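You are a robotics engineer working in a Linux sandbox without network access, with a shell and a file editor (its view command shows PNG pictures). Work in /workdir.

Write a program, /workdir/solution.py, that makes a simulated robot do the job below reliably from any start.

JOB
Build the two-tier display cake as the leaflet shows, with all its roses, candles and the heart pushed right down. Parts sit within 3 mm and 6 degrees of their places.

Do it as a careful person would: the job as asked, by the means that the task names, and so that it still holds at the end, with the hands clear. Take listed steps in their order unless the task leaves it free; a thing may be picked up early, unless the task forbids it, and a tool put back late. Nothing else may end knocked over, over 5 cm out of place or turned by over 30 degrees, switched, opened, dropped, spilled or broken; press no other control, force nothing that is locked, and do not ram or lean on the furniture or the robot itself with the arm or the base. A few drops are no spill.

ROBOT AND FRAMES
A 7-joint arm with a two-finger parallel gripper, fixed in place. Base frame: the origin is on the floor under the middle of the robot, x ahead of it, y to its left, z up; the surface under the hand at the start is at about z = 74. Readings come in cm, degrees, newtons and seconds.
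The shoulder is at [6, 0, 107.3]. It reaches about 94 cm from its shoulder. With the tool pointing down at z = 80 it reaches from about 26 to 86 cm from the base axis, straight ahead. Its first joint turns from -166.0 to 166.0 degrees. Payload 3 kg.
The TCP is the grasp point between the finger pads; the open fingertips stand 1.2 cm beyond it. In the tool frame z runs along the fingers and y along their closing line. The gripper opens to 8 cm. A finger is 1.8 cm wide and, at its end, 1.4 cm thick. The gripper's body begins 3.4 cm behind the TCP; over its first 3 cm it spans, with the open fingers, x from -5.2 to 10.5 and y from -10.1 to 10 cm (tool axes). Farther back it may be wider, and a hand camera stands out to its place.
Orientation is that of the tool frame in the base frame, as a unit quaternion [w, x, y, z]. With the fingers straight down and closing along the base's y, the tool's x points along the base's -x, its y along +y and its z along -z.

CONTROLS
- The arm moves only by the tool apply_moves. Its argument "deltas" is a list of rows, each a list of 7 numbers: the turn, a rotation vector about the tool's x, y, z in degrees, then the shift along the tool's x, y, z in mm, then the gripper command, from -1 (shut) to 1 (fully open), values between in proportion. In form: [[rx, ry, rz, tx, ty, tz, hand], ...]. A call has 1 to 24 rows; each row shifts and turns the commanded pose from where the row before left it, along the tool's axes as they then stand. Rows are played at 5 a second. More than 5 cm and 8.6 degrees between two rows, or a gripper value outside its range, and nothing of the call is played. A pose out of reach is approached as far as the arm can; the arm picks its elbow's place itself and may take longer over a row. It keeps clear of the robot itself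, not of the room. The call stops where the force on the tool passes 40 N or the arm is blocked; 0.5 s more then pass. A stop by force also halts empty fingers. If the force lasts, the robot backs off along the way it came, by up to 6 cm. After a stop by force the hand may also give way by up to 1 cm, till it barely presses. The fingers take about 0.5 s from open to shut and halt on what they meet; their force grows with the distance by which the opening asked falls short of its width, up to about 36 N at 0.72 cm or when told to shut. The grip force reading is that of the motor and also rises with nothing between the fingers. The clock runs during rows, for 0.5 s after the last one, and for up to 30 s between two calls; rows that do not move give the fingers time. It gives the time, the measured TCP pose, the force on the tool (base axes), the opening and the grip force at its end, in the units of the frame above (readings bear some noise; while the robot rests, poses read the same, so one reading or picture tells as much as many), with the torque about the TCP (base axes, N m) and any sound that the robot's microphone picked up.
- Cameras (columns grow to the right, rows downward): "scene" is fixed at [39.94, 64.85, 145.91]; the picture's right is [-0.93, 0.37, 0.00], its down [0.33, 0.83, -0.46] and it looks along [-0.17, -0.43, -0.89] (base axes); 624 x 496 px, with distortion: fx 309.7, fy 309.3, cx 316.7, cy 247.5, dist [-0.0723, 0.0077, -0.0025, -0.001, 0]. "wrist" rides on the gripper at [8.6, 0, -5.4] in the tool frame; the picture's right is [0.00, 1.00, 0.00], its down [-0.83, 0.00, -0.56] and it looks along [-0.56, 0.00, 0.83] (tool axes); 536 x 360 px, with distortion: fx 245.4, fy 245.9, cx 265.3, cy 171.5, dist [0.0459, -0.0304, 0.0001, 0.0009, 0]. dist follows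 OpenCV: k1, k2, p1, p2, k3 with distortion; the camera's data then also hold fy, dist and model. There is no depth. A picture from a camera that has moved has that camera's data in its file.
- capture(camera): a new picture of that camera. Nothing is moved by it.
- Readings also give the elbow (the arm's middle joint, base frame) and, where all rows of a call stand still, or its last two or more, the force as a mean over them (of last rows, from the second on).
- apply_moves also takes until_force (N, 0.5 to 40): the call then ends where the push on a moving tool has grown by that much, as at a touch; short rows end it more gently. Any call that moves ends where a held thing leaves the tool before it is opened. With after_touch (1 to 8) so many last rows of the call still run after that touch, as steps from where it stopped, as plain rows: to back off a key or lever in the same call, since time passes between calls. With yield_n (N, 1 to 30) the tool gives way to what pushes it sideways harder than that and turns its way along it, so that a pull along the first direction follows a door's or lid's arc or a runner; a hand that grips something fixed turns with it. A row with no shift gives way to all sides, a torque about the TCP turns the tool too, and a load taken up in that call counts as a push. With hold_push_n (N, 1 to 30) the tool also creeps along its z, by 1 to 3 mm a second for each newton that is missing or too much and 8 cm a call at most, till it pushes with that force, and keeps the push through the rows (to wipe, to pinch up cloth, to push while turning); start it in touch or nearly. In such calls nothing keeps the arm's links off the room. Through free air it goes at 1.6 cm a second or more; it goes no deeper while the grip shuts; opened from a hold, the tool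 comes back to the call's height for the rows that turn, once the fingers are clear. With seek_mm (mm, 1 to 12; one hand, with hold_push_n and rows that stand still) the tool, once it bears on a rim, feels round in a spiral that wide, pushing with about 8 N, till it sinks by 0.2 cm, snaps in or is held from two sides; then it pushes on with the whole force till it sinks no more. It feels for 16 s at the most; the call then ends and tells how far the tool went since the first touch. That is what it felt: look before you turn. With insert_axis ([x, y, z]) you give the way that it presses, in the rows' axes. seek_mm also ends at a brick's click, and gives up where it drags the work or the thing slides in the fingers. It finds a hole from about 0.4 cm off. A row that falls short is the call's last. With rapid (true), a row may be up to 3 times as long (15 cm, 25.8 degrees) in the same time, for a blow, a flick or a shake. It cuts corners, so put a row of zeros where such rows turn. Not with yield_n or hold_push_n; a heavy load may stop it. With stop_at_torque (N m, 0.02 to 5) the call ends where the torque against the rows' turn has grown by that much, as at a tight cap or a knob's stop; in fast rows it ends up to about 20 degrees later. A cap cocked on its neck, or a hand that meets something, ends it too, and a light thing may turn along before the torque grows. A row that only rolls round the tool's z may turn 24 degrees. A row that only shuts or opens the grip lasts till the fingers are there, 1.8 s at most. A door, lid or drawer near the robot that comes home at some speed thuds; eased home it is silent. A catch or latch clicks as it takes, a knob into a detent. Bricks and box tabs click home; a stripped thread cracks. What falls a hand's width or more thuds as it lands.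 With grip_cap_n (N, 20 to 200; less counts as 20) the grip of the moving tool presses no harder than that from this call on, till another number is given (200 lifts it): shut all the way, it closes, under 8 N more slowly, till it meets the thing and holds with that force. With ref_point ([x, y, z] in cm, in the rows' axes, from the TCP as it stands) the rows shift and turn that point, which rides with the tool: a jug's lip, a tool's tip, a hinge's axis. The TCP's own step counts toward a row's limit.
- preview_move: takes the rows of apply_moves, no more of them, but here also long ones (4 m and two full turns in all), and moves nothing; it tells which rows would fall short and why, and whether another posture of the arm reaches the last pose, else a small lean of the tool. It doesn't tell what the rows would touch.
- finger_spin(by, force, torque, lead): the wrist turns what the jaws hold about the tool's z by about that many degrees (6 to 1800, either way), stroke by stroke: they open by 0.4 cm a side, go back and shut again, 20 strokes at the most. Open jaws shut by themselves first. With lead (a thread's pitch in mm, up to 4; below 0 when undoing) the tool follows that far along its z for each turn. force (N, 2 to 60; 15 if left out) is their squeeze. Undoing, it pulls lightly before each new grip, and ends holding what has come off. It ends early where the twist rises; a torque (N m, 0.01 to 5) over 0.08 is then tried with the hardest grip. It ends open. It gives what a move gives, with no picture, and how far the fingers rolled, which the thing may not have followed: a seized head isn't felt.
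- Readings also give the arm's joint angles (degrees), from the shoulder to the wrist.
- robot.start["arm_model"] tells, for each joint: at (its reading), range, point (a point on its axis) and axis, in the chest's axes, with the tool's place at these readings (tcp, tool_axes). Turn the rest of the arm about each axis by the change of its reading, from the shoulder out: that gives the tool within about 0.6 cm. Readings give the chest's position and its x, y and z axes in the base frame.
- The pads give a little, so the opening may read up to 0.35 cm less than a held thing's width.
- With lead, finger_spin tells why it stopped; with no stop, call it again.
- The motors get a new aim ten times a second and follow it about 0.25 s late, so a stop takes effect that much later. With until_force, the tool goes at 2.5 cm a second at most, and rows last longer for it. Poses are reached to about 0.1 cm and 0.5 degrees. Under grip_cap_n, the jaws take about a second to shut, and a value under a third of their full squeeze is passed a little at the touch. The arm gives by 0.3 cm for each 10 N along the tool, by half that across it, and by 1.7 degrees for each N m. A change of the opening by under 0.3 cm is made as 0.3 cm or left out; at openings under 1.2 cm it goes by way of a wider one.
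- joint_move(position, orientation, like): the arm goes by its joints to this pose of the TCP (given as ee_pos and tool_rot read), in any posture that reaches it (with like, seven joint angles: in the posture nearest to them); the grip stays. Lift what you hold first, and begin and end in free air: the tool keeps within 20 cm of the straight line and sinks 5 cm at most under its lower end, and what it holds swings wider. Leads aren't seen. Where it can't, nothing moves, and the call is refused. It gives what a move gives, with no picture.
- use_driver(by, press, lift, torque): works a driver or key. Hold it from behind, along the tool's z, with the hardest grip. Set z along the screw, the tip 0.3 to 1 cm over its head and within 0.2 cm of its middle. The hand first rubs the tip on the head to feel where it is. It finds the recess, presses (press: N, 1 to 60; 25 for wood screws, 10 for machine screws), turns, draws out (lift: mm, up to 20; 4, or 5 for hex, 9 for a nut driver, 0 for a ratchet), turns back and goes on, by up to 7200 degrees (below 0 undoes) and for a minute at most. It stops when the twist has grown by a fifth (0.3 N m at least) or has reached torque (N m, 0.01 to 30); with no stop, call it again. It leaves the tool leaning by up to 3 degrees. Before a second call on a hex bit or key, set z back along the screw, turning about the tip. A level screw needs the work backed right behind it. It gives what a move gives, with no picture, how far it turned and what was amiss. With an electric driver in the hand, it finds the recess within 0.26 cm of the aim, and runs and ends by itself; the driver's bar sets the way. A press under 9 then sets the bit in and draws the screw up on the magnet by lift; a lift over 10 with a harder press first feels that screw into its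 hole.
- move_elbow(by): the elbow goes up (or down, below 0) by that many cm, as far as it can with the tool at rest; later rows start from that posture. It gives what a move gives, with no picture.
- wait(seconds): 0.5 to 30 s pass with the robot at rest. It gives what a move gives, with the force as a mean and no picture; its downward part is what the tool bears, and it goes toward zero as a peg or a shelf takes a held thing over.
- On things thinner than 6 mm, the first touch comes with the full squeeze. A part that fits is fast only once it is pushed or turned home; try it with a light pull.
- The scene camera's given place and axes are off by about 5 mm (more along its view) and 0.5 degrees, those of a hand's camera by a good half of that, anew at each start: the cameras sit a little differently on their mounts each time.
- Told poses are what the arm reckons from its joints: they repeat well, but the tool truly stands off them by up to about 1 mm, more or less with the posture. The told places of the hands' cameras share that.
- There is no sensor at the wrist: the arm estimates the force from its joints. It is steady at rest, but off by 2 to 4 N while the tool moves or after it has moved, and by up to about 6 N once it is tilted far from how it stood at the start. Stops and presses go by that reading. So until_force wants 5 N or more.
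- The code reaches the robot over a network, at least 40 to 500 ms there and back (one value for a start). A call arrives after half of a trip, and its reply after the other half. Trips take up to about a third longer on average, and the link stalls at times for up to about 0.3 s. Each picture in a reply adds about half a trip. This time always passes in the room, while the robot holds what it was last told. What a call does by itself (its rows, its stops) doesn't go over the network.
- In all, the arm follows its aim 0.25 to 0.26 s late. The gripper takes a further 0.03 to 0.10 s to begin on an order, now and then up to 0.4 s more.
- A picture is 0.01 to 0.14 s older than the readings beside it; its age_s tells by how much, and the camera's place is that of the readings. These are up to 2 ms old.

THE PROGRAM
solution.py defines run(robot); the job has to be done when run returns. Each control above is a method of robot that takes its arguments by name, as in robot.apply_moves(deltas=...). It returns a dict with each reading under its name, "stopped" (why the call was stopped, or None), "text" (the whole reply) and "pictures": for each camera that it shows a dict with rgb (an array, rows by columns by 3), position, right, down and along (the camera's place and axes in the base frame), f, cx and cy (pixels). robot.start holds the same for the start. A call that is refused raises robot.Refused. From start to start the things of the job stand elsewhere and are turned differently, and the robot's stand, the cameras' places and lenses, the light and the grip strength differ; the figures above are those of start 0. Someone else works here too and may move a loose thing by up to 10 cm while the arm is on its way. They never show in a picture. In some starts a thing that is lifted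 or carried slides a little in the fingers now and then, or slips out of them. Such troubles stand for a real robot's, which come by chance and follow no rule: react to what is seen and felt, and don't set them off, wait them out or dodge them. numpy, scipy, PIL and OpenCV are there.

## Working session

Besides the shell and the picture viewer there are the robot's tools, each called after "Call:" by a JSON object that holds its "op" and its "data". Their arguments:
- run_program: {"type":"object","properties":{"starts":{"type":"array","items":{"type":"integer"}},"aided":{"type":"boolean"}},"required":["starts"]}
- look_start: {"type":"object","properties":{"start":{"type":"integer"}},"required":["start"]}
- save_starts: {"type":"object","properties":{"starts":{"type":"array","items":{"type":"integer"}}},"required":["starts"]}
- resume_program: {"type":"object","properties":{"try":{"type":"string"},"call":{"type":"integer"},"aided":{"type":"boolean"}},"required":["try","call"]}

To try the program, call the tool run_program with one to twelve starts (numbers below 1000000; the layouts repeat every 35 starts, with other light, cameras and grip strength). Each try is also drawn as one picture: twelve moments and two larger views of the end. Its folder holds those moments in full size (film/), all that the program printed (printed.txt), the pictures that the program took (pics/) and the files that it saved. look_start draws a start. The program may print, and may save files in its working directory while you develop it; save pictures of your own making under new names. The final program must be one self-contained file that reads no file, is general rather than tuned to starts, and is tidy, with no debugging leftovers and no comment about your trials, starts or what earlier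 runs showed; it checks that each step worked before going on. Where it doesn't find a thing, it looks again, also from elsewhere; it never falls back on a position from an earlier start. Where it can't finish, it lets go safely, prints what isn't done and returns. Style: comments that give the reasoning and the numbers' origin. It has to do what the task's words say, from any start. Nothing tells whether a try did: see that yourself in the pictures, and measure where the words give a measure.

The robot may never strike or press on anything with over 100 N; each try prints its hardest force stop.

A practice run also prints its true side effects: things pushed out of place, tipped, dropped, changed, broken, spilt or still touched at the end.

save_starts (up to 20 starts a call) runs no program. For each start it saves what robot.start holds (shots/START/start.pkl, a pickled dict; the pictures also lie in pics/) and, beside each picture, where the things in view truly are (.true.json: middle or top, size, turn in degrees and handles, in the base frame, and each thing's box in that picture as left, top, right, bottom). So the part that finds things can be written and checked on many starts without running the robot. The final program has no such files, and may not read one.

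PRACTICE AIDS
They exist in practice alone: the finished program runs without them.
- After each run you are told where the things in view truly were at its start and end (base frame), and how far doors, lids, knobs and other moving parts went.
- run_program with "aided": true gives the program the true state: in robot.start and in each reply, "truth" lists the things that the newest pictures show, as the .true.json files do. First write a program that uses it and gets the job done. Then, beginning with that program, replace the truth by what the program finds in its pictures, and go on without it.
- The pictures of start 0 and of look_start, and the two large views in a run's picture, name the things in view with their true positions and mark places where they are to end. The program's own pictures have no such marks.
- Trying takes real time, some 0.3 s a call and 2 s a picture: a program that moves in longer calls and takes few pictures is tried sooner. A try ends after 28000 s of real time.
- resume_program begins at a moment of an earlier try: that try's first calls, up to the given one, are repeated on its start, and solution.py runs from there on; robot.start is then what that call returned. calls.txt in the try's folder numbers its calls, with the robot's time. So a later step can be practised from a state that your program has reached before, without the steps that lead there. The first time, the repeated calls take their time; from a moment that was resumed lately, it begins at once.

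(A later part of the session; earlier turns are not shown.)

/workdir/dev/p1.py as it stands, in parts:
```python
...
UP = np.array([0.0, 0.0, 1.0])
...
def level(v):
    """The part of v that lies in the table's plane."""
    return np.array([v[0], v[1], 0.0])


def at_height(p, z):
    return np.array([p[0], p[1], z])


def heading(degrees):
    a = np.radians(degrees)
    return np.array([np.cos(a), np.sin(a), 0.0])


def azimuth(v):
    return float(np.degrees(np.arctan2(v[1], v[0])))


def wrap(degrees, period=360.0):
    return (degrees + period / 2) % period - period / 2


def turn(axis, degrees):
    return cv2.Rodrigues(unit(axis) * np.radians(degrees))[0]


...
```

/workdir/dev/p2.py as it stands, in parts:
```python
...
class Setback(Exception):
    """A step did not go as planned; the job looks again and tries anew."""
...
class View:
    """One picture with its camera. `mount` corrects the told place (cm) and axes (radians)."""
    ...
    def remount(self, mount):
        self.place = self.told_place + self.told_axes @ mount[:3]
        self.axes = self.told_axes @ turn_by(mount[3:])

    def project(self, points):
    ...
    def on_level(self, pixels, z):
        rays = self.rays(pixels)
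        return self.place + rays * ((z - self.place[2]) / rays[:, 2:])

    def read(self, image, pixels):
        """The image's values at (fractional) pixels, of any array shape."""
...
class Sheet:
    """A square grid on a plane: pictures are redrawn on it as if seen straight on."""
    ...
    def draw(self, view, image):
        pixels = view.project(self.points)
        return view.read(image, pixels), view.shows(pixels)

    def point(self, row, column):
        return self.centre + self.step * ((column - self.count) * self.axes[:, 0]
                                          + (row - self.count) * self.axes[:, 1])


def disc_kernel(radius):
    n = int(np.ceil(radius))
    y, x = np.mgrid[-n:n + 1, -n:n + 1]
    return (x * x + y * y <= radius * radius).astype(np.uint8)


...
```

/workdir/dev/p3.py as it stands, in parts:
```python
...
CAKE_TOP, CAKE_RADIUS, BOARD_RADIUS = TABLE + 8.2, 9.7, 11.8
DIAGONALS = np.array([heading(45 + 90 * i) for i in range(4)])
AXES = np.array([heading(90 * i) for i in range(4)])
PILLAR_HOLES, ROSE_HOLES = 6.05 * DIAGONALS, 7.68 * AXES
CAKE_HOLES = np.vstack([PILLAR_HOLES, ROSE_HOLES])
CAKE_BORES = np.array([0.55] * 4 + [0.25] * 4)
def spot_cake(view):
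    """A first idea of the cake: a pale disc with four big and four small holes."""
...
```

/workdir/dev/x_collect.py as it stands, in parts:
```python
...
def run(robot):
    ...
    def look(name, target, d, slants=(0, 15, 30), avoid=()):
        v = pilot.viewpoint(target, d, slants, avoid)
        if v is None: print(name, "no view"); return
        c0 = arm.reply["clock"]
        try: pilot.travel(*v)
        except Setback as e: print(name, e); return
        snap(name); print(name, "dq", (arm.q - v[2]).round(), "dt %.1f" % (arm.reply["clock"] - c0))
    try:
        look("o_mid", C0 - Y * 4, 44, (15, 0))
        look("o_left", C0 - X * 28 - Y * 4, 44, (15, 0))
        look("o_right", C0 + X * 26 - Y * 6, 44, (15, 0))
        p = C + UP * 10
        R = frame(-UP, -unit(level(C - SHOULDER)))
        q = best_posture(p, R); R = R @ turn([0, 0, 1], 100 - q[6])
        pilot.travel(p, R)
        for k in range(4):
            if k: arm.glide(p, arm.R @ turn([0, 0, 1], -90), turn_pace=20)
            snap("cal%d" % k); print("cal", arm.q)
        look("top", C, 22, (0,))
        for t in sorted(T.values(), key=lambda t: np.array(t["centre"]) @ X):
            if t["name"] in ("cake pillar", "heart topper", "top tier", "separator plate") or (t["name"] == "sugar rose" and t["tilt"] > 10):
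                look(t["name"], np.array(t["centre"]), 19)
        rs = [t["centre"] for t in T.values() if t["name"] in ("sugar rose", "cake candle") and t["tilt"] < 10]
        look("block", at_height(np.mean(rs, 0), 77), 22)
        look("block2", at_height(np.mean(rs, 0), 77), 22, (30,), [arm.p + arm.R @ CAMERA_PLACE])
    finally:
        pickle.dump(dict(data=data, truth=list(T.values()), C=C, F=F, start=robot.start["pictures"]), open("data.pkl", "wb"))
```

View /workdir/tmp/a.png

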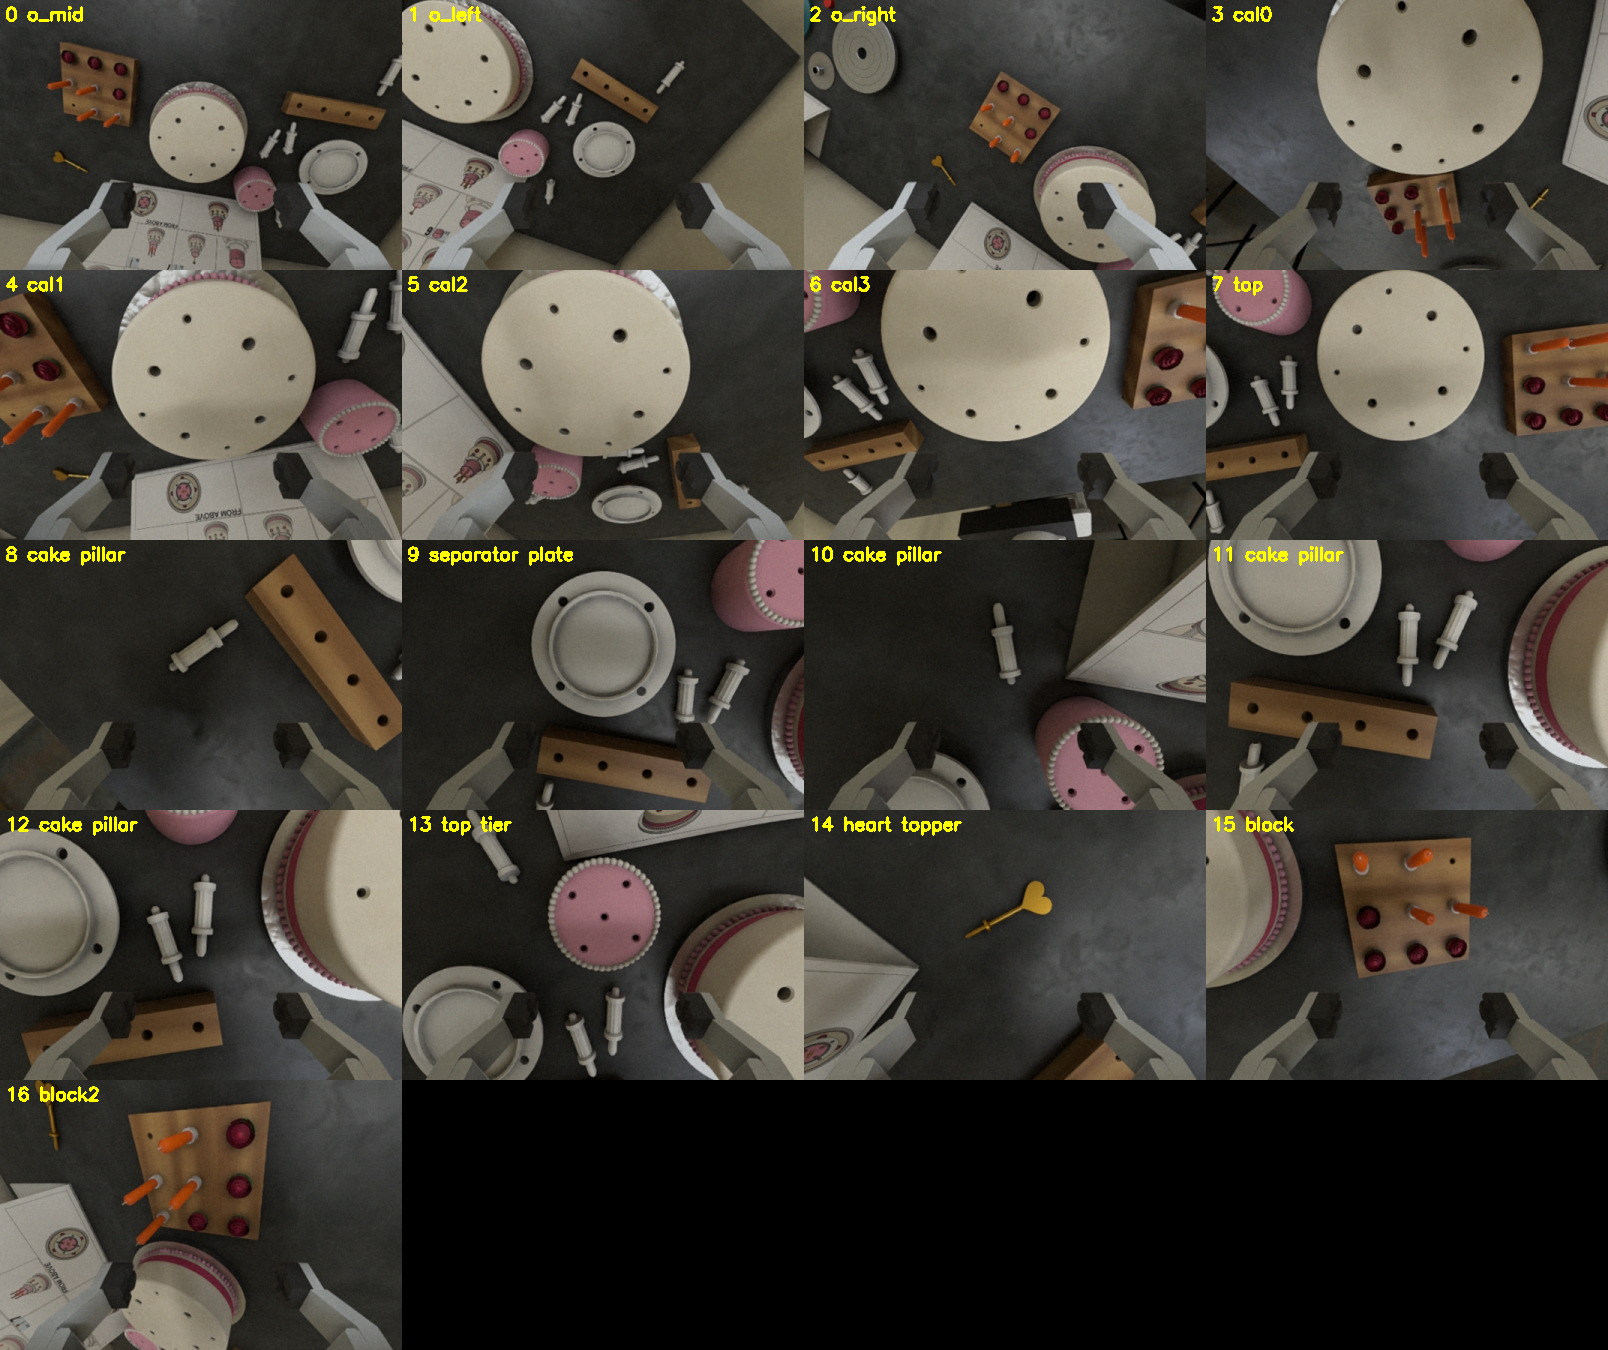

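```bash
cd /workdir/dev && cat >> p3.py <<'E'


def dark_spot(view, light, mouth, bore, reach=0.45):
    """The pixel in the middle of a hole's dark bore near `mouth`, or None."""
    sheet = Sheet(mouth, bore + reach + 0.35, 0.04)
    patch, seen = sheet.draw(view, light)
    radius = np.hypot(sheet.x, sheet.y)
    if not seen[radius < bore + 0.3].all():
        return None
    ratio = patch / np.percentile(patch[seen], 65)
    smooth = cv2.GaussianBlur(ratio, (0, 0), 0.4 * bore / sheet.step)
    darkest = np.unravel_index(np.argmin(np.where(radius < reach, smooth, 9)), ratio.shape)
    if smooth[darkest] > 0.68:
        return None
    # The chamfer round the bore is nearly as light as the top, so cut below its level.
    cut = (smooth[darkest] + 0.88) / 2
    labels = ndimage.label(ratio < cut + 0.06)[0]
    blob = labels == labels[darkest]
    weight = np.clip((cut - ratio) / 0.12 + 0.5, 0, 1) * blob
    area = weight.sum() * sheet.step ** 2 / (np.pi * bore ** 2)
    if not labels[darkest] or not 0.3 < area < 1.7 or blob[[0, -1]].any() or blob[:, [0, -1]].any():
        return None
    return view.project(sheet.point(*ndimage.center_of_mass(weight)))


CH = [0.2, 0.15]
def spot_points(view, mouths):
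    """Where the dark spots of holes lie: the bore begins 0.2 down, inside a 0.15 wide chamfer.

    From a slant the near rim hides a part of the bore, and the spot seems less deep.
    """
    ray = mouths - view.place
    slope = np.hypot(ray[:, 0], ray[:, 1]) / np.abs(ray[:, 2]) + 1e-6
    return mouths - UP * np.minimum(CH[0], (CH[0] + CH[1] / slope) / 2)[:, None]


def lock_holes(view, light, centre, yaw, holes, bores, reach, turns):
    """The shift (up to `reach`) and turn that put a pattern of holes on the darkest dots."""
    sheet = Sheet(centre, np.abs(holes).max() * 1.45 + reach + 1, 0.08)
    patch, seen = sheet.draw(view, light)
    around = cv2.morphologyEx(patch, cv2.MORPH_CLOSE, disc_kernel((bores.max() + 0.3) / sheet.step))
    dark = cv2.GaussianBlur(((1 - patch / (around + 1)) * seen).astype(np.float32), (0, 0), 2.0)
    n, best = int(reach / sheet.step), (-1.0, centre, yaw)
    for by in turns:
        cells = np.round(holes @ turn(UP, yaw + by).T / sheet.step).astype(int) + sheet.count
        score = sum(dark[y - n:y + n + 1, x - n:x + n + 1] for x, y, _ in cells)
        row, column = np.unravel_index(np.argmax(score), score.shape)
        if score[row, column] > best[0]:
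            shift = np.array([column - n, row - n, 0]) * sheet.step
            best = (score[row, column], centre + shift, yaw + by)
    return best[1:]


def sight_holes(view, centre, yaw, holes, bores, reach=1.0, turns=range(-8, 9, 2)):
    """The holes of a pattern that one picture shows, as (places in the pattern, pixels)."""
    light = view.rgb.mean(2)
    centre, yaw = lock_holes(view, light, centre, yaw, holes, bores, reach, turns)
    mouths = centre + holes @ turn(UP, yaw).T
    spots = [dark_spot(view, light, mouth, bore) for mouth, bore in zip(mouths, bores)]
    found = [i for i, spot in enumerate(spots) if spot is not None]
    return holes[found], np.array([spots[i] for i in found]).reshape(-1, 2), centre, yaw


def hole_misses(view, holes, pixels, centre, yaw):
    return (view.project(spot_points(view, centre + holes @ turn(UP, yaw).T)) - pixels).ravel()


def calibrate(views, centre, yaw):
    """The hand camera's true mount and the cake's place, from views with the hand turned."""
    sights = [(view, *sight_holes(view, centre, yaw, CAKE_HOLES, CAKE_BORES, 2.5)[:2])
              for view in views]
    sights = [s for s in sights if len(s[1]) >= 4]
    if len(sights) < 3:
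        raise Setback("too few of the cake's holes are seen")

    def misses(x):
        out = []
        for view, holes, pixels in sights:
            view.remount(x[:6])
            out.append(hole_misses(view, holes, pixels, at_height(x[6:8], CAKE_TOP), x[8]))
        # The mount is told to about 3 mm and 0.3 degrees; a pixel's miss is about 0.5.
        return np.concatenate(out + [x[:3] / 0.6, x[3:6] / 0.01])

    fit = least_squares(misses, [0] * 6 + [centre[0], centre[1], yaw], loss="soft_l1",
                        x_scale=[0.1] * 3 + [0.005] * 3 + [0.1, 0.1, 1])
    return fit.x[:6], at_height(fit.x[6:8], CAKE_TOP), fit.x[8], float(np.sqrt(np.mean(fit.fun ** 2)))
E
cat > t2.py <<'E'
for f in('p1','p2','p3'): exec(open(f'/workdir/dev/{f}.py').read())
import pickle,time,glob,sys
np.set_printoptions(precision=3,suppress=True,linewidth=200)
for d in sorted(glob.glob('/workdir/runs/*/data.pkl')):
    D=pickle.load(open(d,'rb')); V=[View(p) for n,p,*_ in D['data'] if n[:3] in('cal','top')]
    c,y=spot_cake(V[-1])[0]
    m,c,y,rms=calibrate(V[:4],c,y); print(d.split('/')[3],m[:3],np.degrees(m[3:]),c,round(y,2),round(rms,2),[t['centre'] for t in D['truth'] if t['name']=='display cake'])
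    for v in V:
        v.remount(m); h,px,*_=sight_holes(v,c,y,CAKE_HOLES,CAKE_BORES)
        f=least_squares(lambda x:hole_misses(v,h,px,x[:3],x[3]),[*c,y]); 
        P=np.array([v.on_level(p[None],s[2])[0] for p,s in zip(px,spot_points(v,f.x[:3]+h@turn(UP,f.x[3]).T))])-f.x[:3]
        print('   ',len(h),f.x-[*c,y],round(np.sqrt(np.mean(f.fun**2)),2),np.hypot(P[:,0],P[:,1]))
E
python3 t2.py
```

```text
Traceback (most recent call last):
  File "/workdir/dev/t2.py", line 6, in <module>
    c,y=spot_cake(V[-1])[0]
    ^^^
TypeError: cannot unpack non-iterable NoneType object
```

```bash
cd /workdir/dev && cat > t0.py <<'E'
for f in('p1','p2','p3'): exec(open(f'/workdir/dev/{f}.py').read())
import pickle,time,glob,sys
np.set_printoptions(precision=3,suppress=True,linewidth=200)
for d in sorted(glob.glob('/workdir/runs/*/data.pkl')):
    D=pickle.load(open(d,'rb'))
    print(d,[(n,round(spot_cake(View(p))[1],1)) for n,p,*_ in D['data'][:8]])
E
python3 t0.py
```

```text
/workdir/runs/014_start0/data.pkl [('o_mid', np.float64(8.0)), ('o_left', np.float64(5.0)), ('o_right', 0.0), ('cal0', np.float64(8.0)), ('cal1', np.float64(8.0)), ('cal2', np.float64(8.0)), ('cal3', np.float64(8.0)), ('top', np.float64(8.0))]
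/workdir/runs/014_start5/data.pkl [('o_mid', np.float64(8.0)), ('o_left', np.float64(7.0)), ('o_right', np.float64(5.2)), ('cal0', np.float64(8.0)), ('cal1', np.float64(8.0)), ('cal2', np.float64(8.0)), ('cal3', np.float64(7.0)), ('top', np.float64(8.0))]
```

```bash
cd /workdir/dev && sed -i "s/if n\[:3\] in('cal','top')\]/if n[:3]=='cal' or n=='top']/" t2.py && python3 t2.py
```

```text
014_start0 [-0.033 -0.041  0.695] [-0.096 -0.06  -0.061] [54.243 49.808 82.2  ] 45.23 0.39 [[54.2, 49.9, 78.1]]
    8 [-0.013 -0.006  0.01  -0.023] 0.31 [6.092 6.076 6.073 6.065 7.658 7.66  7.667 7.647]
    8 [-0.002 -0.002  0.004 -0.067] 0.34 [6.078 6.087 6.082 6.07  7.629 7.68  7.646 7.67 ]
    7 [0.001 0.001 0.005 0.048] 0.27 [6.067 6.083 6.06  6.076 7.651 7.643 7.66 ]
    7 [0.032 0.007 0.019 0.006] 0.33 [6.079 6.074 6.084 6.068 7.643 7.669 7.647]
    8 [-0.013 -0.001  0.081 -0.012] 0.19 [6.074 6.069 6.079 6.073 7.661 7.661 7.667 7.658]
014_start5 [-0.279 -0.059  0.112] [ 0.032 -0.028  0.027] [68.567 -8.041 82.2  ] -0.19 0.35 [[68.6, -8.0, 78.1]]
    7 [-0.004  0.025  0.042  0.013] 0.29 [6.075 6.065 6.078 6.075 7.654 7.646 7.655]
    8 [ 0.008 -0.016 -0.006 -0.039] 0.3 [6.072 6.094 6.076 6.078 7.654 7.666 7.646 7.668]
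    8 [-0.001  0.029 -0.037  0.049] 0.34 [6.064 6.08  6.087 6.089 7.683 7.678 7.65  7.643]
    7 [ 0.011 -0.005  0.005 -0.008] 0.29 [6.065 6.07  6.083 6.074 7.649 7.661 7.649]
    8 [ 0.022 -0.021  0.078  0.025] 0.24 [6.082 6.085 6.076 6.086 7.65  7.655 7.658 7.656]
```

```bash
cd /workdir/dev && python3 - <<'E'
s=open('x_collect.py').read()
s=s.replace('''        look("top", C, 22, (0,))
''','').replace('''        p = C + UP * 10
''','''        look("top", C, 22, (0,))
        C = spot_cake(View(data[-1][1]))[0][0]
        p = C + UP * 9
''').replace('''; print(name, "dq", (arm.q - v[2]).round(), "dt %.1f" % (arm.reply["clock"] - c0))''','''
        if np.abs(arm.q - v[2]).max() > 25: print(name, "dq", (arm.q - v[2]).round())''').replace('''; print("cal", arm.q)''','')
open('x_collect.py','w').write(s)
s=open('p3.py').read()
s=s.replace("6.05 * DIAGONALS, 7.68 * AXES","6.08 * DIAGONALS, 7.66 * AXES")
open('p3.py','w').write(s)
E
cat p1.py p2.py p3.py p5.py x_collect.py > ../solution.py
```

```text
(no output)
```

Call:
{"op": "run_program", "data": {"starts": [1,3,13,16,17,22,23,27,33], "aided": true}}

```text
start 1: the program ran to its end; ended at 73 s after 38 calls; force stops 0; side effects: none; picture: runs/015_start1/film.png
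truly, at the start (base frame, cm): cake pillar middle [42.0, -5.8, 75.1], turned -10.0 degrees; sugar rose middle [62.0, -27.4, 76.7], turned -117.0 degrees; cake pillar middle [43.9, 9.5, 75.1], turned -160.0 degrees; sugar rose middle [59.6, -32.0, 76.7], turned -117.0 degrees; cake pillar middle [80.8, -1.5, 75.1], turned 40.0 degrees; sugar rose middle [57.3, -36.7, 76.7], turned -117.0 degrees; cake pillar middle [79.0, -12.3, 75.1], turned -149.0 degrees; sugar rose middle [66.6, -29.7, 76.7], turned -117.0 degrees; separator plate middle [70.5, 27.6, 77.6], turned -57.0 degrees; top tier middle [74.2, 9.0, 76.7], turned -90.0 degrees; heart topper middle [44.8, -30.9, 74.6], turned -135.0 degrees; cake candle middle [64.3, -34.3, 78.9], turned -117.0 degrees; cake candle middle [62.0, -39.0, 78.9], turned -117.0 degrees; cake candle middle [71.3, -32.0, 78.9], turned -117.0 degrees; cake candle middle [68.9, -36.7, 78.9], turned -117.0 degrees; display cake middle [63.6, -8.0, 78.1], turned -90.0 degrees
truly, at the end (base frame, cm): cake pillar middle [42.0, -5.8, 75.1], turned -10.0 degrees; sugar rose middle [62.0, -27.4, 76.7], turned -117.0 degrees; cake pillar middle [43.9, 9.5, 75.1], turned -160.0 degrees; sugar rose middle [59.6, -32.0, 76.7], turned -117.0 degrees; cake pillar middle [80.8, -1.5, 75.1], turned 40.0 degrees; sugar rose middle [57.3, -36.7, 76.7], turned -117.0 degrees; cake pillar middle [79.0, -12.3, 75.1], turned -149.0 degrees; sugar rose middle [66.6, -29.7, 76.7], turned -117.0 degrees; separator plate middle [70.5, 27.6, 77.6], turned -57.0 degrees; top tier middle [74.2, 9.0, 76.7], turned -90.0 degrees; heart topper middle [44.8, -30.9, 74.6], turned -135.0 degrees; cake candle middle [64.3, -34.3, 78.9], turned -117.0 degrees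; cake candle middle [62.0, -39.0, 78.9], turned -117.0 degrees; cake candle middle [71.3, -32.0, 78.9], turned -117.0 degrees; cake candle middle [68.9, -36.7, 78.9], turned -117.0 degrees; decoration block middle [64.3, -34.3, 75.5], turned -117.0 degrees
separator plate dq [-12.   2.   9.  -3. -30.   2.  23.]

start 3: the program ran to its end; ended at 56 s after 39 calls; force stops 0; side effects: none; picture: runs/015_start3/film.png
truly, at the start (base frame, cm): cake pillar middle [44.5, 54.1, 75.1], turned -12.0 degrees; sugar rose middle [67.0, 23.8, 76.7], turned -17.0 degrees; cake pillar middle [23.6, 33.1, 75.1], turned -72.0 degrees; sugar rose middle [72.0, 22.3, 76.7], turned -17.0 degrees; cake pillar middle [39.3, 56.4, 75.1], turned -45.0 degrees; sugar rose middle [88.4, 21.9, 74.9], turned 163.0 degrees; cake pillar middle [18.5, 53.5, 75.1], turned -98.0 degrees; sugar rose middle [68.5, 28.8, 76.7], turned -17.0 degrees; separator plate middle [34.8, 69.1, 77.6], turned -57.0 degrees; top tier middle [50.6, 63.0, 76.7], turned -45.0 degrees; heart topper middle [50.2, 14.4, 74.6], turned 116.0 degrees; cake candle middle [73.5, 27.2, 78.9], turned -17.0 degrees; cake candle middle [78.5, 25.7, 78.9], turned -17.0 degrees; cake candle middle [70.1, 33.7, 78.9], turned -17.0 degrees; cake candle middle [75.1, 32.2, 78.9], turned -17.0 degrees
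truly, at the end (base frame, cm): cake pillar middle [44.5, 54.1, 75.1], turned -12.0 degrees; sugar rose middle [67.0, 23.8, 76.7], turned -17.0 degrees; cake pillar middle [23.6, 33.1, 75.1], turned -72.0 degrees; sugar rose middle [72.0, 22.3, 76.7], turned -17.0 degrees; cake pillar middle [39.3, 56.4, 75.1], turned -45.0 degrees; sugar rose middle [88.4, 21.9, 74.9], turned 163.0 degrees; cake pillar middle [18.5, 53.5, 75.1], turned -98.0 degrees; sugar rose middle [68.5, 28.8, 76.7], turned -17.0 degrees; separator plate middle [34.8, 69.1, 77.6], turned -57.0 degrees; top tier middle [50.6, 63.0, 76.7], turned -45.0 degrees; heart topper middle [50.2, 14.4, 74.6], turned 116.0 degrees; cake candle middle [73.5, 27.2, 78.9], turned -17.0 degrees; cake candle middle [78.5, 25.7, 78.9], turned -17.0 degrees; cake candle middle [70.1, 33.7, 78.9], turned -17.0 degrees; cake candle middle [75.1, 32.2, 78.9], turned -17.0 degrees; decoration block middle [73.5, 27.2, 75.5], turned -17.0 degrees
cake pillar dq [ -7.  -0.   2.  -2. -29.   1.  24.]
cake pillar dq [ 28.   4. -27.   3.  29.  -8. -19.]

start 13: the program ran to its end; ended at 58 s after 40 calls; force stops 0; side effects: none; picture: runs/015_start13/film.png
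truly, at the start (base frame, cm): cake pillar middle [41.6, 5.7, 75.1], turned -170.0 degrees; sugar rose middle [51.0, -30.8, 76.7], turned -81.0 degrees; cake pillar middle [41.0, 17.6, 75.1], turned -11.0 degrees; sugar rose middle [51.8, -35.9, 76.7], turned -81.0 degrees; cake pillar middle [64.7, 5.0, 75.1], turned -176.0 degrees; sugar rose middle [68.2, -48.0, 76.1], turned -177.0 degrees; cake pillar middle [44.2, -17.5, 75.1], turned -65.0 degrees; sugar rose middle [56.1, -29.9, 76.7], turned -81.0 degrees; separator plate middle [68.9, 19.4, 77.6], turned -80.0 degrees; top tier middle [75.3, 3.8, 76.7], turned -90.0 degrees; heart topper middle [76.7, -40.9, 74.6], turned -91.0 degrees; cake candle middle [56.9, -35.1, 78.9], turned -81.0 degrees; cake candle middle [57.7, -40.2, 78.9], turned -81.0 degrees; cake candle middle [61.2, -29.1, 78.9], turned -81.0 degrees; cake candle middle [62.1, -34.2, 78.9], turned -81.0 degrees; pillar block middle [54.6, 11.5, 75.5], turned -90.0 degrees
truly, at the end (base frame, cm): cake pillar middle [41.6, 5.7, 75.1], turned -170.0 degrees; sugar rose middle [51.0, -30.8, 76.7], turned -81.0 degrees; cake pillar middle [41.0, 17.6, 75.1], turned -11.0 degrees; sugar rose middle [51.8, -35.9, 76.7], turned -81.0 degrees; cake pillar middle [64.7, 5.0, 75.1], turned -176.0 degrees; sugar rose middle [68.2, -48.0, 76.1], turned -177.0 degrees; cake pillar middle [44.2, -17.5, 75.1], turned -65.0 degrees; sugar rose middle [56.1, -29.9, 76.7], turned -81.0 degrees; separator plate middle [68.9, 19.4, 77.6], turned -80.0 degrees; top tier middle [75.3, 3.8, 76.7], turned -90.0 degrees; heart topper middle [76.7, -40.9, 74.6], turned -91.0 degrees; cake candle middle [56.9, -35.1, 78.9], turned -81.0 degrees; cake candle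 middle [57.7, -40.2, 78.9], turned -81.0 degrees; cake candle middle [61.2, -29.1, 78.9], turned -81.0 degrees; cake candle middle [62.1, -34.2, 78.9], turned -81.0 degrees; decoration block middle [56.9, -35.1, 75.5], turned -81.0 degrees
separator plate dq [-12.   3.   9.  -3. -29.   3.  23.]

start 16: the program ran to its end; ended at 49 s after 37 calls; force stops 0; side effects: none; picture: runs/015_start16/film.png
truly, at the start (base frame, cm): cake pillar middle [3.1, 64.4, 75.1], turned -3.0 degrees; sugar rose middle [49.7, 25.7, 76.7], turned -14.0 degrees; cake pillar middle [26.9, 73.5, 75.1], turned -6.0 degrees; sugar rose middle [54.7, 24.5, 76.7], turned -14.0 degrees; cake pillar middle [50.4, 68.2, 75.1], turned 156.0 degrees; sugar rose middle [59.8, 23.2, 76.7], turned -14.0 degrees; cake pillar middle [10.3, 60.9, 75.1], turned -34.0 degrees; sugar rose middle [51.0, 30.8, 76.7], turned -14.0 degrees; separator plate middle [24.0, 84.6, 77.6], turned -22.0 degrees; top tier middle [38.1, 72.9, 76.7], turned -46.0 degrees; heart topper middle [64.4, 47.8, 74.6], turned -83.0 degrees; cake candle middle [56.0, 29.5, 78.9], turned -14.0 degrees; cake candle middle [61.0, 28.3, 78.9], turned -14.0 degrees; cake candle middle [52.2, 35.8, 78.9], turned -14.0 degrees; cake candle middle [57.3, 34.6, 78.9], turned -14.0 degrees; decoration block middle [56.0, 29.5, 75.5], turned -14.0 degrees
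truly, at the end (base frame, cm): cake pillar middle [3.1, 64.4, 75.1], turned -3.0 degrees; sugar rose middle [49.7, 25.7, 76.7], turned -14.0 degrees; cake pillar middle [26.9, 73.5, 75.1], turned -6.0 degrees; sugar rose middle [54.7, 24.5, 76.7], turned -14.0 degrees; cake pillar middle [50.4, 68.2, 75.1], turned 156.0 degrees; sugar rose middle [59.8, 23.2, 76.7], turned -14.0 degrees; cake pillar middle [10.3, 60.9, 75.1], turned -34.0 degrees; sugar rose middle [51.0, 30.8, 76.7], turned -14.0 degrees; separator plate middle [24.0, 84.6, 77.6], turned -22.0 degrees; top tier middle [38.1, 72.9, 76.7], turned -46.0 degrees; heart topper middle [64.4, 47.8, 74.6], turned -83.0 degrees; cake candle middle [56.0, 29.5, 78.9], turned -14.0 degrees; cake candle middle [61.0, 28.3, 78.9], turned -14.0 degrees; cake candle middle [52.2, 35.8, 78.9], turned -14.0 degrees; cake candle middle [57.3, 34.6, 78.9], turned -14.0 degrees; decoration block middle [56.0, 29.5, 75.5], turned -14.0 degrees

start 17: the program ran to its end; ended at 59 s after 37 calls; force stops 0; side effects: none; picture: runs/015_start17/film.png
truly, at the start (base frame, cm): cake pillar middle [39.9, 61.0, 75.1], turned 66.0 degrees; sugar rose middle [57.9, 22.3, 76.7], turned -30.0 degrees; cake pillar middle [23.8, 34.7, 75.1], turned -69.0 degrees; sugar rose middle [62.4, 19.7, 76.7], turned -30.0 degrees; cake pillar middle [32.1, 39.6, 75.1], turned 24.0 degrees; sugar rose middle [66.9, 17.0, 76.7], turned -30.0 degrees; cake pillar middle [36.3, 60.2, 75.1], turned -122.0 degrees; sugar rose middle [60.5, 26.8, 76.7], turned -30.0 degrees; separator plate middle [35.7, 78.3, 77.6], turned -42.0 degrees; top tier middle [46.5, 67.2, 76.7], turned -44.0 degrees; heart topper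 middle [71.1, 38.6, 74.6], turned -127.0 degrees; cake candle middle [65.0, 24.2, 78.9], turned -30.0 degrees; cake candle middle [69.5, 21.5, 78.9], turned -30.0 degrees; cake candle middle [63.2, 31.3, 78.9], turned -30.0 degrees; cake candle middle [67.7, 28.6, 78.9], turned -30.0 degrees; pillar block middle [27.7, 56.7, 75.5], turned -49.0 degrees
truly, at the end (base frame, cm): cake pillar middle [39.9, 61.0, 75.1], turned 66.0 degrees; sugar rose middle [57.9, 22.3, 76.7], turned -30.0 degrees; cake pillar middle [23.8, 34.7, 75.1], turned -69.0 degrees; sugar rose middle [62.4, 19.7, 76.7], turned -30.0 degrees; cake pillar middle [32.1, 39.6, 75.1], turned 24.0 degrees; sugar rose middle [66.9, 17.0, 76.7], turned -30.0 degrees; cake pillar middle [36.3, 60.2, 75.1], turned -122.0 degrees; sugar rose middle [60.5, 26.8, 76.7], turned -30.0 degrees; separator plate middle [35.7, 78.3, 77.6], turned -42.0 degrees; top tier middle [46.5, 67.2, 76.7], turned -44.0 degrees; heart topper middle [71.1, 38.6, 74.6], turned -127.0 degrees; cake candle middle [65.0, 24.2, 78.9], turned -30.0 degrees; cake candle middle [69.5, 21.5, 78.9], turned -30.0 degrees; cake candle middle [63.2, 31.3, 78.9], turned -30.0 degrees; cake candle middle [67.7, 28.6, 78.9], turned -30.0 degrees; decoration block middle [65.0, 24.2, 75.5], turned -30.0 degrees

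start 22: the program ran to its end; ended at 57 s after 36 calls; force stops 0; side effects: none; picture: runs/015_start22/film.png
truly, at the start (base frame, cm): cake pillar middle [46.8, 26.4, 75.1], turned 156.0 degrees; sugar rose middle [66.4, -13.1, 76.7], turned -84.0 degrees; cake pillar middle [43.7, 32.2, 75.1], turned -103.0 degrees; sugar rose middle [67.0, -18.2, 76.7], turned -84.0 degrees; cake pillar middle [44.3, 41.7, 75.1], turned 2.0 degrees; sugar rose middle [67.6, -23.4, 76.7], turned -84.0 degrees; cake pillar middle [79.2, 10.2, 75.1], turned -167.0 degrees; sugar rose middle [71.6, -12.5, 76.7], turned -84.0 degrees; separator plate middle [68.7, 41.7, 77.6], turned -84.0 degrees; top tier middle [75.7, 25.4, 76.7], turned -76.0 degrees; heart topper middle [46.5, -19.3, 74.6], turned 167.0 degrees; cake candle middle [72.1, -17.6, 78.9], turned -84.0 degrees; cake candle middle [72.7, -22.8, 78.9], turned -84.0 degrees; cake candle middle [76.7, -11.9, 78.9], turned -84.0 degrees; cake candle middle [77.3, -17.1, 78.9], turned -84.0 degrees; display cake middle [63.6, 7.0, 78.1], turned -90.0 degrees
truly, at the end (base frame, cm): cake pillar middle [46.8, 26.4, 75.1], turned 156.0 degrees; sugar rose middle [66.4, -13.1, 76.7], turned -84.0 degrees; cake pillar middle [43.7, 32.2, 75.1], turned -103.0 degrees; sugar rose middle [67.0, -18.2, 76.7], turned -84.0 degrees; cake pillar middle [44.3, 41.7, 75.1], turned 2.0 degrees; sugar rose middle [67.6, -23.4, 76.7], turned -84.0 degrees; cake pillar middle [79.2, 10.2, 75.1], turned -167.0 degrees; sugar rose middle [71.6, -12.5, 76.7], turned -84.0 degrees; separator plate middle [68.7, 41.7, 77.6], turned -84.0 degrees; top tier middle [75.7, 25.4, 76.7], turned -76.0 degrees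; heart topper middle [46.5, -19.3, 74.6], turned 167.0 degrees; cake candle middle [72.1, -17.6, 78.9], turned -84.0 degrees; cake candle middle [72.7, -22.8, 78.9], turned -84.0 degrees; cake candle middle [76.7, -11.9, 78.9], turned -84.0 degrees; cake candle middle [77.3, -17.1, 78.9], turned -84.0 degrees; decoration block middle [72.1, -17.6, 75.5], turned -84.0 degrees
cake pillar dq [  8.   0. -14.  -2. -28.  -0.  25.]

start 23: the program ran to its end; ended at 60 s after 40 calls; force stops 0; side effects: none; picture: runs/015_start23/film.png
truly, at the start (base frame, cm): cake pillar middle [40.7, 37.5, 75.1], turned -99.0 degrees; sugar rose middle [50.6, -12.2, 76.7], turned -76.0 degrees; cake pillar middle [47.0, 45.1, 75.1], turned 133.0 degrees; sugar rose middle [51.8, -17.2, 76.7], turned -76.0 degrees; cake pillar middle [78.8, 8.6, 75.4], turned 115.0 degrees; sugar rose middle [53.1, -22.3, 76.7], turned -76.0 degrees; cake pillar middle [44.4, 22.5, 75.1], turned 54.0 degrees; sugar rose middle [55.6, -10.9, 76.7], turned -76.0 degrees; separator plate middle [69.9, 40.1, 77.6], turned -66.0 degrees; top tier middle [75.3, 23.8, 76.7], turned -90.0 degrees; heart topper middle [78.1, -7.4, 74.6], turned -138.0 degrees; cake candle middle [56.9, -16.0, 78.9], turned -76.0 degrees; cake candle middle [58.2, -21.0, 78.9], turned -76.0 degrees; cake candle middle [60.6, -9.6, 78.9], turned -76.0 degrees; cake candle middle [61.9, -14.7, 78.9], turned -76.0 degrees; pillar block middle [54.6, 31.5, 75.5], turned -90.0 degrees
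truly, at the end (base frame, cm): cake pillar middle [40.7, 37.5, 75.1], turned -99.0 degrees; sugar rose middle [50.6, -12.2, 76.7], turned -76.0 degrees; cake pillar middle [47.0, 45.1, 75.1], turned 133.0 degrees; sugar rose middle [51.8, -17.2, 76.7], turned -76.0 degrees; cake pillar middle [78.8, 8.6, 75.4], turned 115.0 degrees; sugar rose middle [53.1, -22.3, 76.7], turned -76.0 degrees; cake pillar middle [44.4, 22.5, 75.1], turned 54.0 degrees; sugar rose middle [55.6, -10.9, 76.7], turned -76.0 degrees; separator plate middle [69.9, 40.1, 77.6], turned -66.0 degrees; top tier middle [75.3, 23.8, 76.7], turned -90.0 degrees; heart topper middle [78.1, -7.4, 74.6], turned -138.0 degrees; cake candle middle [56.9, -16.0, 78.9], turned -76.0 degrees; cake candle middle [58.2, -21.0, 78.9], turned -76.0 degrees; cake candle middle [60.6, -9.6, 78.9], turned -76.0 degrees; cake candle middle [61.9, -14.7, 78.9], turned -76.0 degrees; decoration block middle [56.9, -16.0, 75.5], turned -76.0 degrees

start 27: the program ran to its end; ended at 61 s after 38 calls; force stops 0; side effects: none; picture: runs/015_start27/film.png
truly, at the start (base frame, cm): cake pillar middle [44.2, 51.5, 75.1], turned -156.0 degrees; sugar rose middle [59.4, 16.3, 76.7], turned -43.0 degrees; cake pillar middle [29.2, 40.6, 75.1], turned -160.0 degrees; sugar rose middle [63.1, 12.7, 76.7], turned -43.0 degrees; cake pillar middle [42.5, 21.1, 75.1], turned -49.0 degrees; sugar rose middle [66.9, 9.1, 76.7], turned -43.0 degrees; cake pillar middle [67.5, 51.5, 75.1], turned -61.0 degrees; sugar rose middle [62.9, 20.1, 76.7], turned -43.0 degrees; separator plate middle [38.9, 65.2, 77.6], turned -44.0 degrees; top tier middle [55.2, 61.1, 76.7], turned -45.0 degrees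; heart topper middle [80.1, 5.1, 74.6], turned 33.0 degrees; cake candle middle [66.7, 16.5, 78.9], turned -43.0 degrees; cake candle middle [70.5, 12.9, 78.9], turned -43.0 degrees; cake candle middle [66.5, 23.8, 78.9], turned -43.0 degrees; cake candle middle [70.3, 20.3, 78.9], turned -43.0 degrees; display cake middle [57.7, 39.3, 78.1], turned -45.0 degrees
truly, at the end (base frame, cm): cake pillar middle [44.2, 51.5, 75.1], turned -156.0 degrees; sugar rose middle [59.4, 16.3, 76.7], turned -43.0 degrees; cake pillar middle [29.2, 40.6, 75.1], turned -160.0 degrees; sugar rose middle [63.1, 12.7, 76.7], turned -43.0 degrees; cake pillar middle [42.5, 21.1, 75.1], turned -49.0 degrees; sugar rose middle [66.9, 9.1, 76.7], turned -43.0 degrees; cake pillar middle [67.5, 51.5, 75.1], turned -61.0 degrees; sugar rose middle [62.9, 20.1, 76.7], turned -43.0 degrees; separator plate middle [38.9, 65.2, 77.6], turned -44.0 degrees; top tier middle [55.2, 61.1, 76.7], turned -45.0 degrees; heart topper middle [80.1, 5.1, 74.6], turned 33.0 degrees; cake candle middle [66.7, 16.5, 78.9], turned -43.0 degrees; cake candle middle [70.5, 12.9, 78.9], turned -43.0 degrees; cake candle middle [66.5, 23.8, 78.9], turned -43.0 degrees; cake candle middle [70.3, 20.3, 78.9], turned -43.0 degrees; decoration block middle [66.7, 16.5, 75.5], turned -43.0 degrees

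start 33: the program ran to its end; ended at 55 s after 38 calls; force stops 0; side effects: none; picture: runs/015_start33/film.png
truly, at the start (base frame, cm): cake pillar middle [64.3, -0.1, 75.1], turned -61.0 degrees; sugar rose middle [27.7, -41.3, 76.7], turned -135.0 degrees; cake pillar middle [37.1, -15.8, 75.1], turned -29.0 degrees; sugar rose middle [24.0, -45.0, 76.7], turned -135.0 degrees; cake pillar middle [64.4, -27.0, 75.1], turned 166.0 degrees; sugar rose middle [20.3, -48.6, 76.7], turned -135.0 degrees; cake pillar middle [36.2, -29.2, 75.1], turned -110.0 degrees; sugar rose middle [31.3, -45.0, 76.7], turned -135.0 degrees; separator plate middle [76.3, -17.5, 77.6], turned -112.0 degrees; top tier middle [70.1, -36.4, 76.7], turned -135.0 degrees; heart topper middle [40.2, -67.7, 74.6], turned -79.0 degrees; cake candle middle [27.6, -48.6, 78.9], turned -135.0 degrees; cake candle middle [24.0, -52.3, 78.9], turned -135.0 degrees; cake candle middle [35.0, -48.7, 78.9], turned -135.0 degrees; cake candle middle [31.3, -52.3, 78.9], turned -135.0 degrees; decoration block middle [27.6, -48.6, 75.5], turned -135.0 degrees
truly, at the end (base frame, cm): cake pillar middle [64.3, -0.1, 75.1], turned -61.0 degrees; sugar rose middle [27.7, -41.3, 76.7], turned -135.0 degrees; cake pillar middle [37.1, -15.8, 75.1], turned -29.0 degrees; sugar rose middle [24.0, -45.0, 76.7], turned -135.0 degrees; cake pillar middle [64.4, -27.0, 75.1], turned 166.0 degrees; sugar rose middle [20.3, -48.6, 76.7], turned -135.0 degrees; cake pillar middle [36.2, -29.2, 75.1], turned -110.0 degrees; sugar rose middle [31.3, -45.0, 76.7], turned -135.0 degrees; separator plate middle [76.3, -17.5, 77.6], turned -112.0 degrees; top tier middle [70.1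, -36.4, 76.7], turned -135.0 degrees; heart topper middle [40.2, -67.7, 74.6], turned -79.0 degrees; cake candle middle [27.6, -48.6, 78.9], turned -135.0 degrees; cake candle middle [24.0, -52.3, 78.9], turned -135.0 degrees; cake candle middle [35.0, -48.7, 78.9], turned -135.0 degrees; cake candle middle [31.3, -52.3, 78.9], turned -135.0 degrees; decoration block middle [27.6, -48.6, 75.5], turned -135.0 degrees
```

```bash
cd /workdir/dev && cat > dl.py <<'E'
import pickle,time,glob,sys,os
np.set_printoptions(precision=2,suppress=True,linewidth=200)
def load(n):
    d=sorted(glob.glob(f'/workdir/runs/01[45]_start{n}/data.pkl'))[-1]; D=pickle.load(open(d,'rb'))
    D['V']=[(nm,View(p)) for nm,p,*_ in D['data']]
    cal=[v for nm,v in D['V'] if nm[:3]=='cal']; top=[v for nm,v in D['V'] if nm=='top'][0]
    c,y=spot_cake(top)[0]
    D['mount'],D['C'],D['yaw'],D['rms']=calibrate(cal,c,y)
    for (nm,v),d in zip(D['V'],D['data']):
        v.remount(D['mount']); v.tool=d[2:4]
        if 'finger_shadow' in globals(): v.hidden=finger_shadow(v,d[2],d[3],8.0)
    Y=heading(azimuth(D['F'][:,1])+wrap(D['yaw']-azimuth(D['F'][:,1]),90)); D['F']=np.column_stack([np.cross(Y,UP),Y,UP])
    return D
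ALL=[0,1,3,5,13,16,17,22,23,27,33]
E
cat > t2.py <<'E'
for f in('p1','p2','p3','dl'): exec(open(f'/workdir/dev/{f}.py').read())
DS=[load(n) for n in ALL]
S=[]
for D in DS:
    S.append([(v,*sight_holes(v,D['C'],D['yaw'],CAKE_HOLES,CAKE_BORES)[:2]) for nm,v in D['V'] if nm[:3]=='cal' or nm=='top'])
    print(D['mount'][:3],np.degrees(D['mount'][3:]),D['C'],round(D['yaw'],2),round(D['rms'],2))
for ch in([.2,.15],[.15,.15],[.25,.15],[.3,.15],[.2,.1],[.2,.25],[.15,.1],[.1,.1],[.3,.1],[.12,.2]):
    CH[:]=ch; r=[];dz=[]
    for D,s in zip(DS,S):
        def m(x):
            o=[]
            for v,h,px in s[1:] if len(s)>4 and D is not DS[0] and D is not DS[3] else s[:4]:
                v.remount(x[:6]);o.append(hole_misses(v,h,px,at_height(x[6:8],CAKE_TOP),x[8]))
            return np.concatenate(o)
        f=least_squares(m,[*D['mount'],*D['C'][:2],D['yaw']])
        for v,h,px in s:
            v.remount(f.x[:6]); g=least_squares(lambda x:hole_misses(v,h,px,x[:3],x[3]),[*D['C'],D['yaw']]); r.append(np.mean(g.fun**2))
        v,h,px=s[0] if D is not DS[0] and D is not DS[3] else s[4]; g=least_squares(lambda x:hole_misses(v,h,px,x[:3],x[3]),[*D['C'],D['yaw']]); dz.append(g.x[:3]-[*f.x[6:8],CAKE_TOP])
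    print(ch,np.sqrt(np.mean(r)).round(3),np.mean(dz,0).round(3),np.std(dz,0).round(3))
E
python3 t2.py
```

```text
[-0.03 -0.05  0.69] [-0.12 -0.07 -0.08] [54.24 49.81 82.2 ] 45.24 0.26
[ 0.21  0.03 -0.02] [-0.1  -0.03 -0.06] [63.44 -8.02 82.2 ] -0.33 0.2
[ 0.28 -0.02  0.27] [ 0.15  0.01 -0.04] [54.16 42.86 82.2 ] -45.1 0.29
[-0.27 -0.07  0.1 ] [ 0.02 -0.05  0.01] [68.57 -8.04 82.2 ] -0.16 0.19
[ 0.05 -0.16  0.72] [ 0.15 -0.02 -0.03] [ 63.65 -12.99  82.2 ] -0.07 0.26
[ 0.27 -0.14  0.69] [-0.02 -0.04 -0.07] [43.57 53.37 82.2 ] -44.8 0.27
[-0.01  0.07  0.1 ] [-0.01  0.04  0.03] [50.52 46.44 82.2 ] -44.89 0.2
[ 0.12 -0.09  0.06] [ 0.19  0.02 -0.01] [63.54  7.   82.2 ] 0.17 0.24
[0.15 0.11 0.12] [-0.04  0.09  0.04] [63.61  7.03 82.2 ] 0.01 0.17
[ 0.08  0.1  -0.04] [-0.23  0.08  0.03] [57.77 39.19 82.2 ] -45.16 0.25
[ 0.05 -0.14  0.19] [0.02 0.06 0.03] [ 49.87 -40.05  82.2 ] -44.89 0.19
[0.2, 0.15] 0.311 [-0.04  0.07  0.13] [0.18 0.24 0.08]
[0.15, 0.15] 0.312 [-0.04  0.07  0.12] [0.18 0.24 0.08]
[0.25, 0.15] 0.313 [-0.05  0.07  0.15] [0.18 0.24 0.08]
[0.3, 0.15] 0.316 [-0.05  0.07  0.17] [0.18 0.24 0.08]
[0.2, 0.1] 0.311 [-0.04  0.07  0.15] [0.17 0.24 0.08]
[0.2, 0.25] 0.315 [-0.06  0.07  0.13] [0.19 0.23 0.08]
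[0.15, 0.1] 0.309 [-0.03  0.06  0.13] [0.17 0.24 0.08]
[0.1, 0.1] 0.31 [-0.03  0.06  0.11] [0.17 0.24 0.08]
[0.3, 0.1] 0.31 [-0.04  0.07  0.19] [0.18 0.24 0.08]
[0.12, 0.2] 0.312 [-0.04  0.06  0.12] [0.17 0.24 0.08]
```

```bash
cd /workdir/dev && cat > t2.py <<'E'
for f in('p1','p2','p3','dl'): exec(open(f'/workdir/dev/{f}.py').read())
for n in ALL:
    D=load(n); o=[]
    for (nm,v),d in zip(D['V'],D['data']):
        if nm[:3]=='cal' or nm in('top','o_mid'):
            h,px=sight_holes(v,D['C'],D['yaw'],CAKE_HOLES,CAKE_BORES)[:2]
            if len(h)<3: o.append(nm+' -');continue
            g=least_squares(lambda x:hole_misses(v,h,px,x[:3],x[3]),[*D['C'],D['yaw']])
            o.append('%s %d %s %.2f'%(nm,len(h),' '.join('%.0f'%(x*100) for x in g.x[:3]-D['C']),np.sqrt(np.mean(g.fun**2))))
    print(n,' | '.join(o))
E
python3 t2.py
```

```text
0 o_mid 8 -23 -0 35 0.08 | cal0 8 -1 -1 1 0.12 | cal1 8 -0 -0 1 0.15 | cal2 7 -1 1 -1 0.09 | cal3 7 2 -0 1 0.15 | top 8 -1 -0 8 0.06
1 o_mid 8 -26 -12 36 0.10 | top 8 0 -5 10 0.08 | cal0 8 1 0 2 0.14 | cal1 8 -0 -1 -3 0.14 | cal2 8 0 1 -0 0.16 | cal3 8 0 0 2 0.13
3 o_mid 8 -15 -13 41 0.10 | top 8 -4 1 9 0.06 | cal0 8 -3 -0 0 0.11 | cal1 8 1 2 2 0.14 | cal2 8 0 -0 -0 0.12 | cal3 8 1 -2 -2 0.11
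5 o_mid 8 -21 -7 41 0.11 | cal0 7 -0 2 3 0.10 | cal1 8 0 -1 0 0.13 | cal2 8 -0 2 -3 0.17 | cal3 7 0 -0 -0 0.09 | top 8 3 -2 9 0.05
13 o_mid 8 -10 4 37 0.06 | top 8 -1 -4 8 0.09 | cal0 8 0 1 -0 0.11 | cal1 8 0 -2 -0 0.17 | cal2 8 -1 1 1 0.11 | cal3 8 0 -1 0 0.10
16 o_mid 8 -17 -13 41 0.10 | top 8 -0 -3 10 0.07 | cal0 7 0 1 2 0.12 | cal1 8 0 -1 3 0.12 | cal2 8 -1 -1 -3 0.14 | cal3 7 -1 1 -1 0.11
17 o_mid 8 -20 -8 37 0.08 | top 8 1 -5 10 0.06 | cal0 8 1 -1 -3 0.10 | cal1 8 1 0 -2 0.14 | cal2 8 -1 -1 1 0.11 | cal3 8 1 2 4 0.14
22 o_mid 8 -23 -6 39 0.08 | top 8 -0 2 10 0.05 | cal0 8 2 -0 -0 0.11 | cal1 8 -1 -2 -2 0.17 | cal2 8 -1 1 2 0.15 | cal3 8 1 1 1 0.09
23 o_mid 8 -21 6 40 0.09 | top 8 -1 1 6 0.07 | cal0 7 -1 1 -1 0.13 | cal1 8 0 -0 0 0.10 | cal2 8 0 0 1 0.09 | cal3 8 0 -1 1 0.12
27 o_mid 8 -22 -16 37 0.06 | top 8 -4 -3 12 0.05 | cal0 8 -1 2 1 0.11 | cal1 8 0 -0 0 0.22 | cal2 8 1 1 -2 0.13 | cal3 8 -1 -2 0 0.10
33 o_mid 8 -14 -7 39 0.09 | top 8 -1 -2 9 0.08 | cal0 8 0 -1 1 0.11 | cal1 8 -2 -0 -1 0.09 | cal2 8 1 2 0 0.13 | cal3 8 1 -0 -0 0.11
```

```bash
cd /workdir/dev && cat > t2.py <<'E'
for f in('p1','p2','p3','dl'): exec(open(f'/workdir/dev/{f}.py').read())
np.set_printoptions(precision=3)
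DS=[load(n) for n in ALL]
for ch in ([.2,.15],[.1,.1],[.3,.2]):
  CH[:]=ch;X=[];r=[]
  for D in DS:
    s=[]
    for nm,v in D['V']:
        v.remount(D['mount'])
        if nm[:3]=='cal' or nm in('top','o_mid'): s.append((v,*sight_holes(v,D['C'],D['yaw'],CAKE_HOLES,CAKE_BORES)[:2]))
    def m(x):
        o=[]
        for v,h,px in s:
            n=np.linalg.norm(h,axis=1)[:,None]; hh=h/n*np.where(n<7,x[9],x[10])
            v.remount(x[:6]);o.append(hole_misses(v,hh,px,at_height(x[6:8],x[11]),x[8]))
        return np.concatenate(o)
    f=least_squares(m,[*D['mount'],*D['C'][:2],D['yaw'],6.1,7.7,82.2]); X.append(f.x); r.append(np.sqrt(np.mean(f.fun**2)))
  X=np.array(X); X[:,3:6]*=57.3; print(ch,X.mean(0)[[0,1,2,3,4,5,9,10,11]],X.std(0)[[0,1,2,3,4,5,9,10,11]],np.mean(r).round(3))
E
python3 t2.py
```

```text
[0.2, 0.15] [ 0.07   0.004 -0.102 -0.017  0.062 -0.095  6.207  7.81  82.233] [0.159 0.101 0.322 0.189 0.14  0.199 0.013 0.015 0.065] 0.189
[0.1, 0.1] [ 0.07   0.02  -0.101  0.021  0.06  -0.052  6.205  7.807 82.153] [0.159 0.101 0.322 0.192 0.139 0.217 0.013 0.016 0.065] 0.195
[0.3, 0.2] [ 0.071 -0.007 -0.114 -0.047  0.063 -0.128  6.212  7.817 82.311] [0.16  0.1   0.322 0.188 0.143 0.204 0.012 0.014 0.066] 0.191
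```

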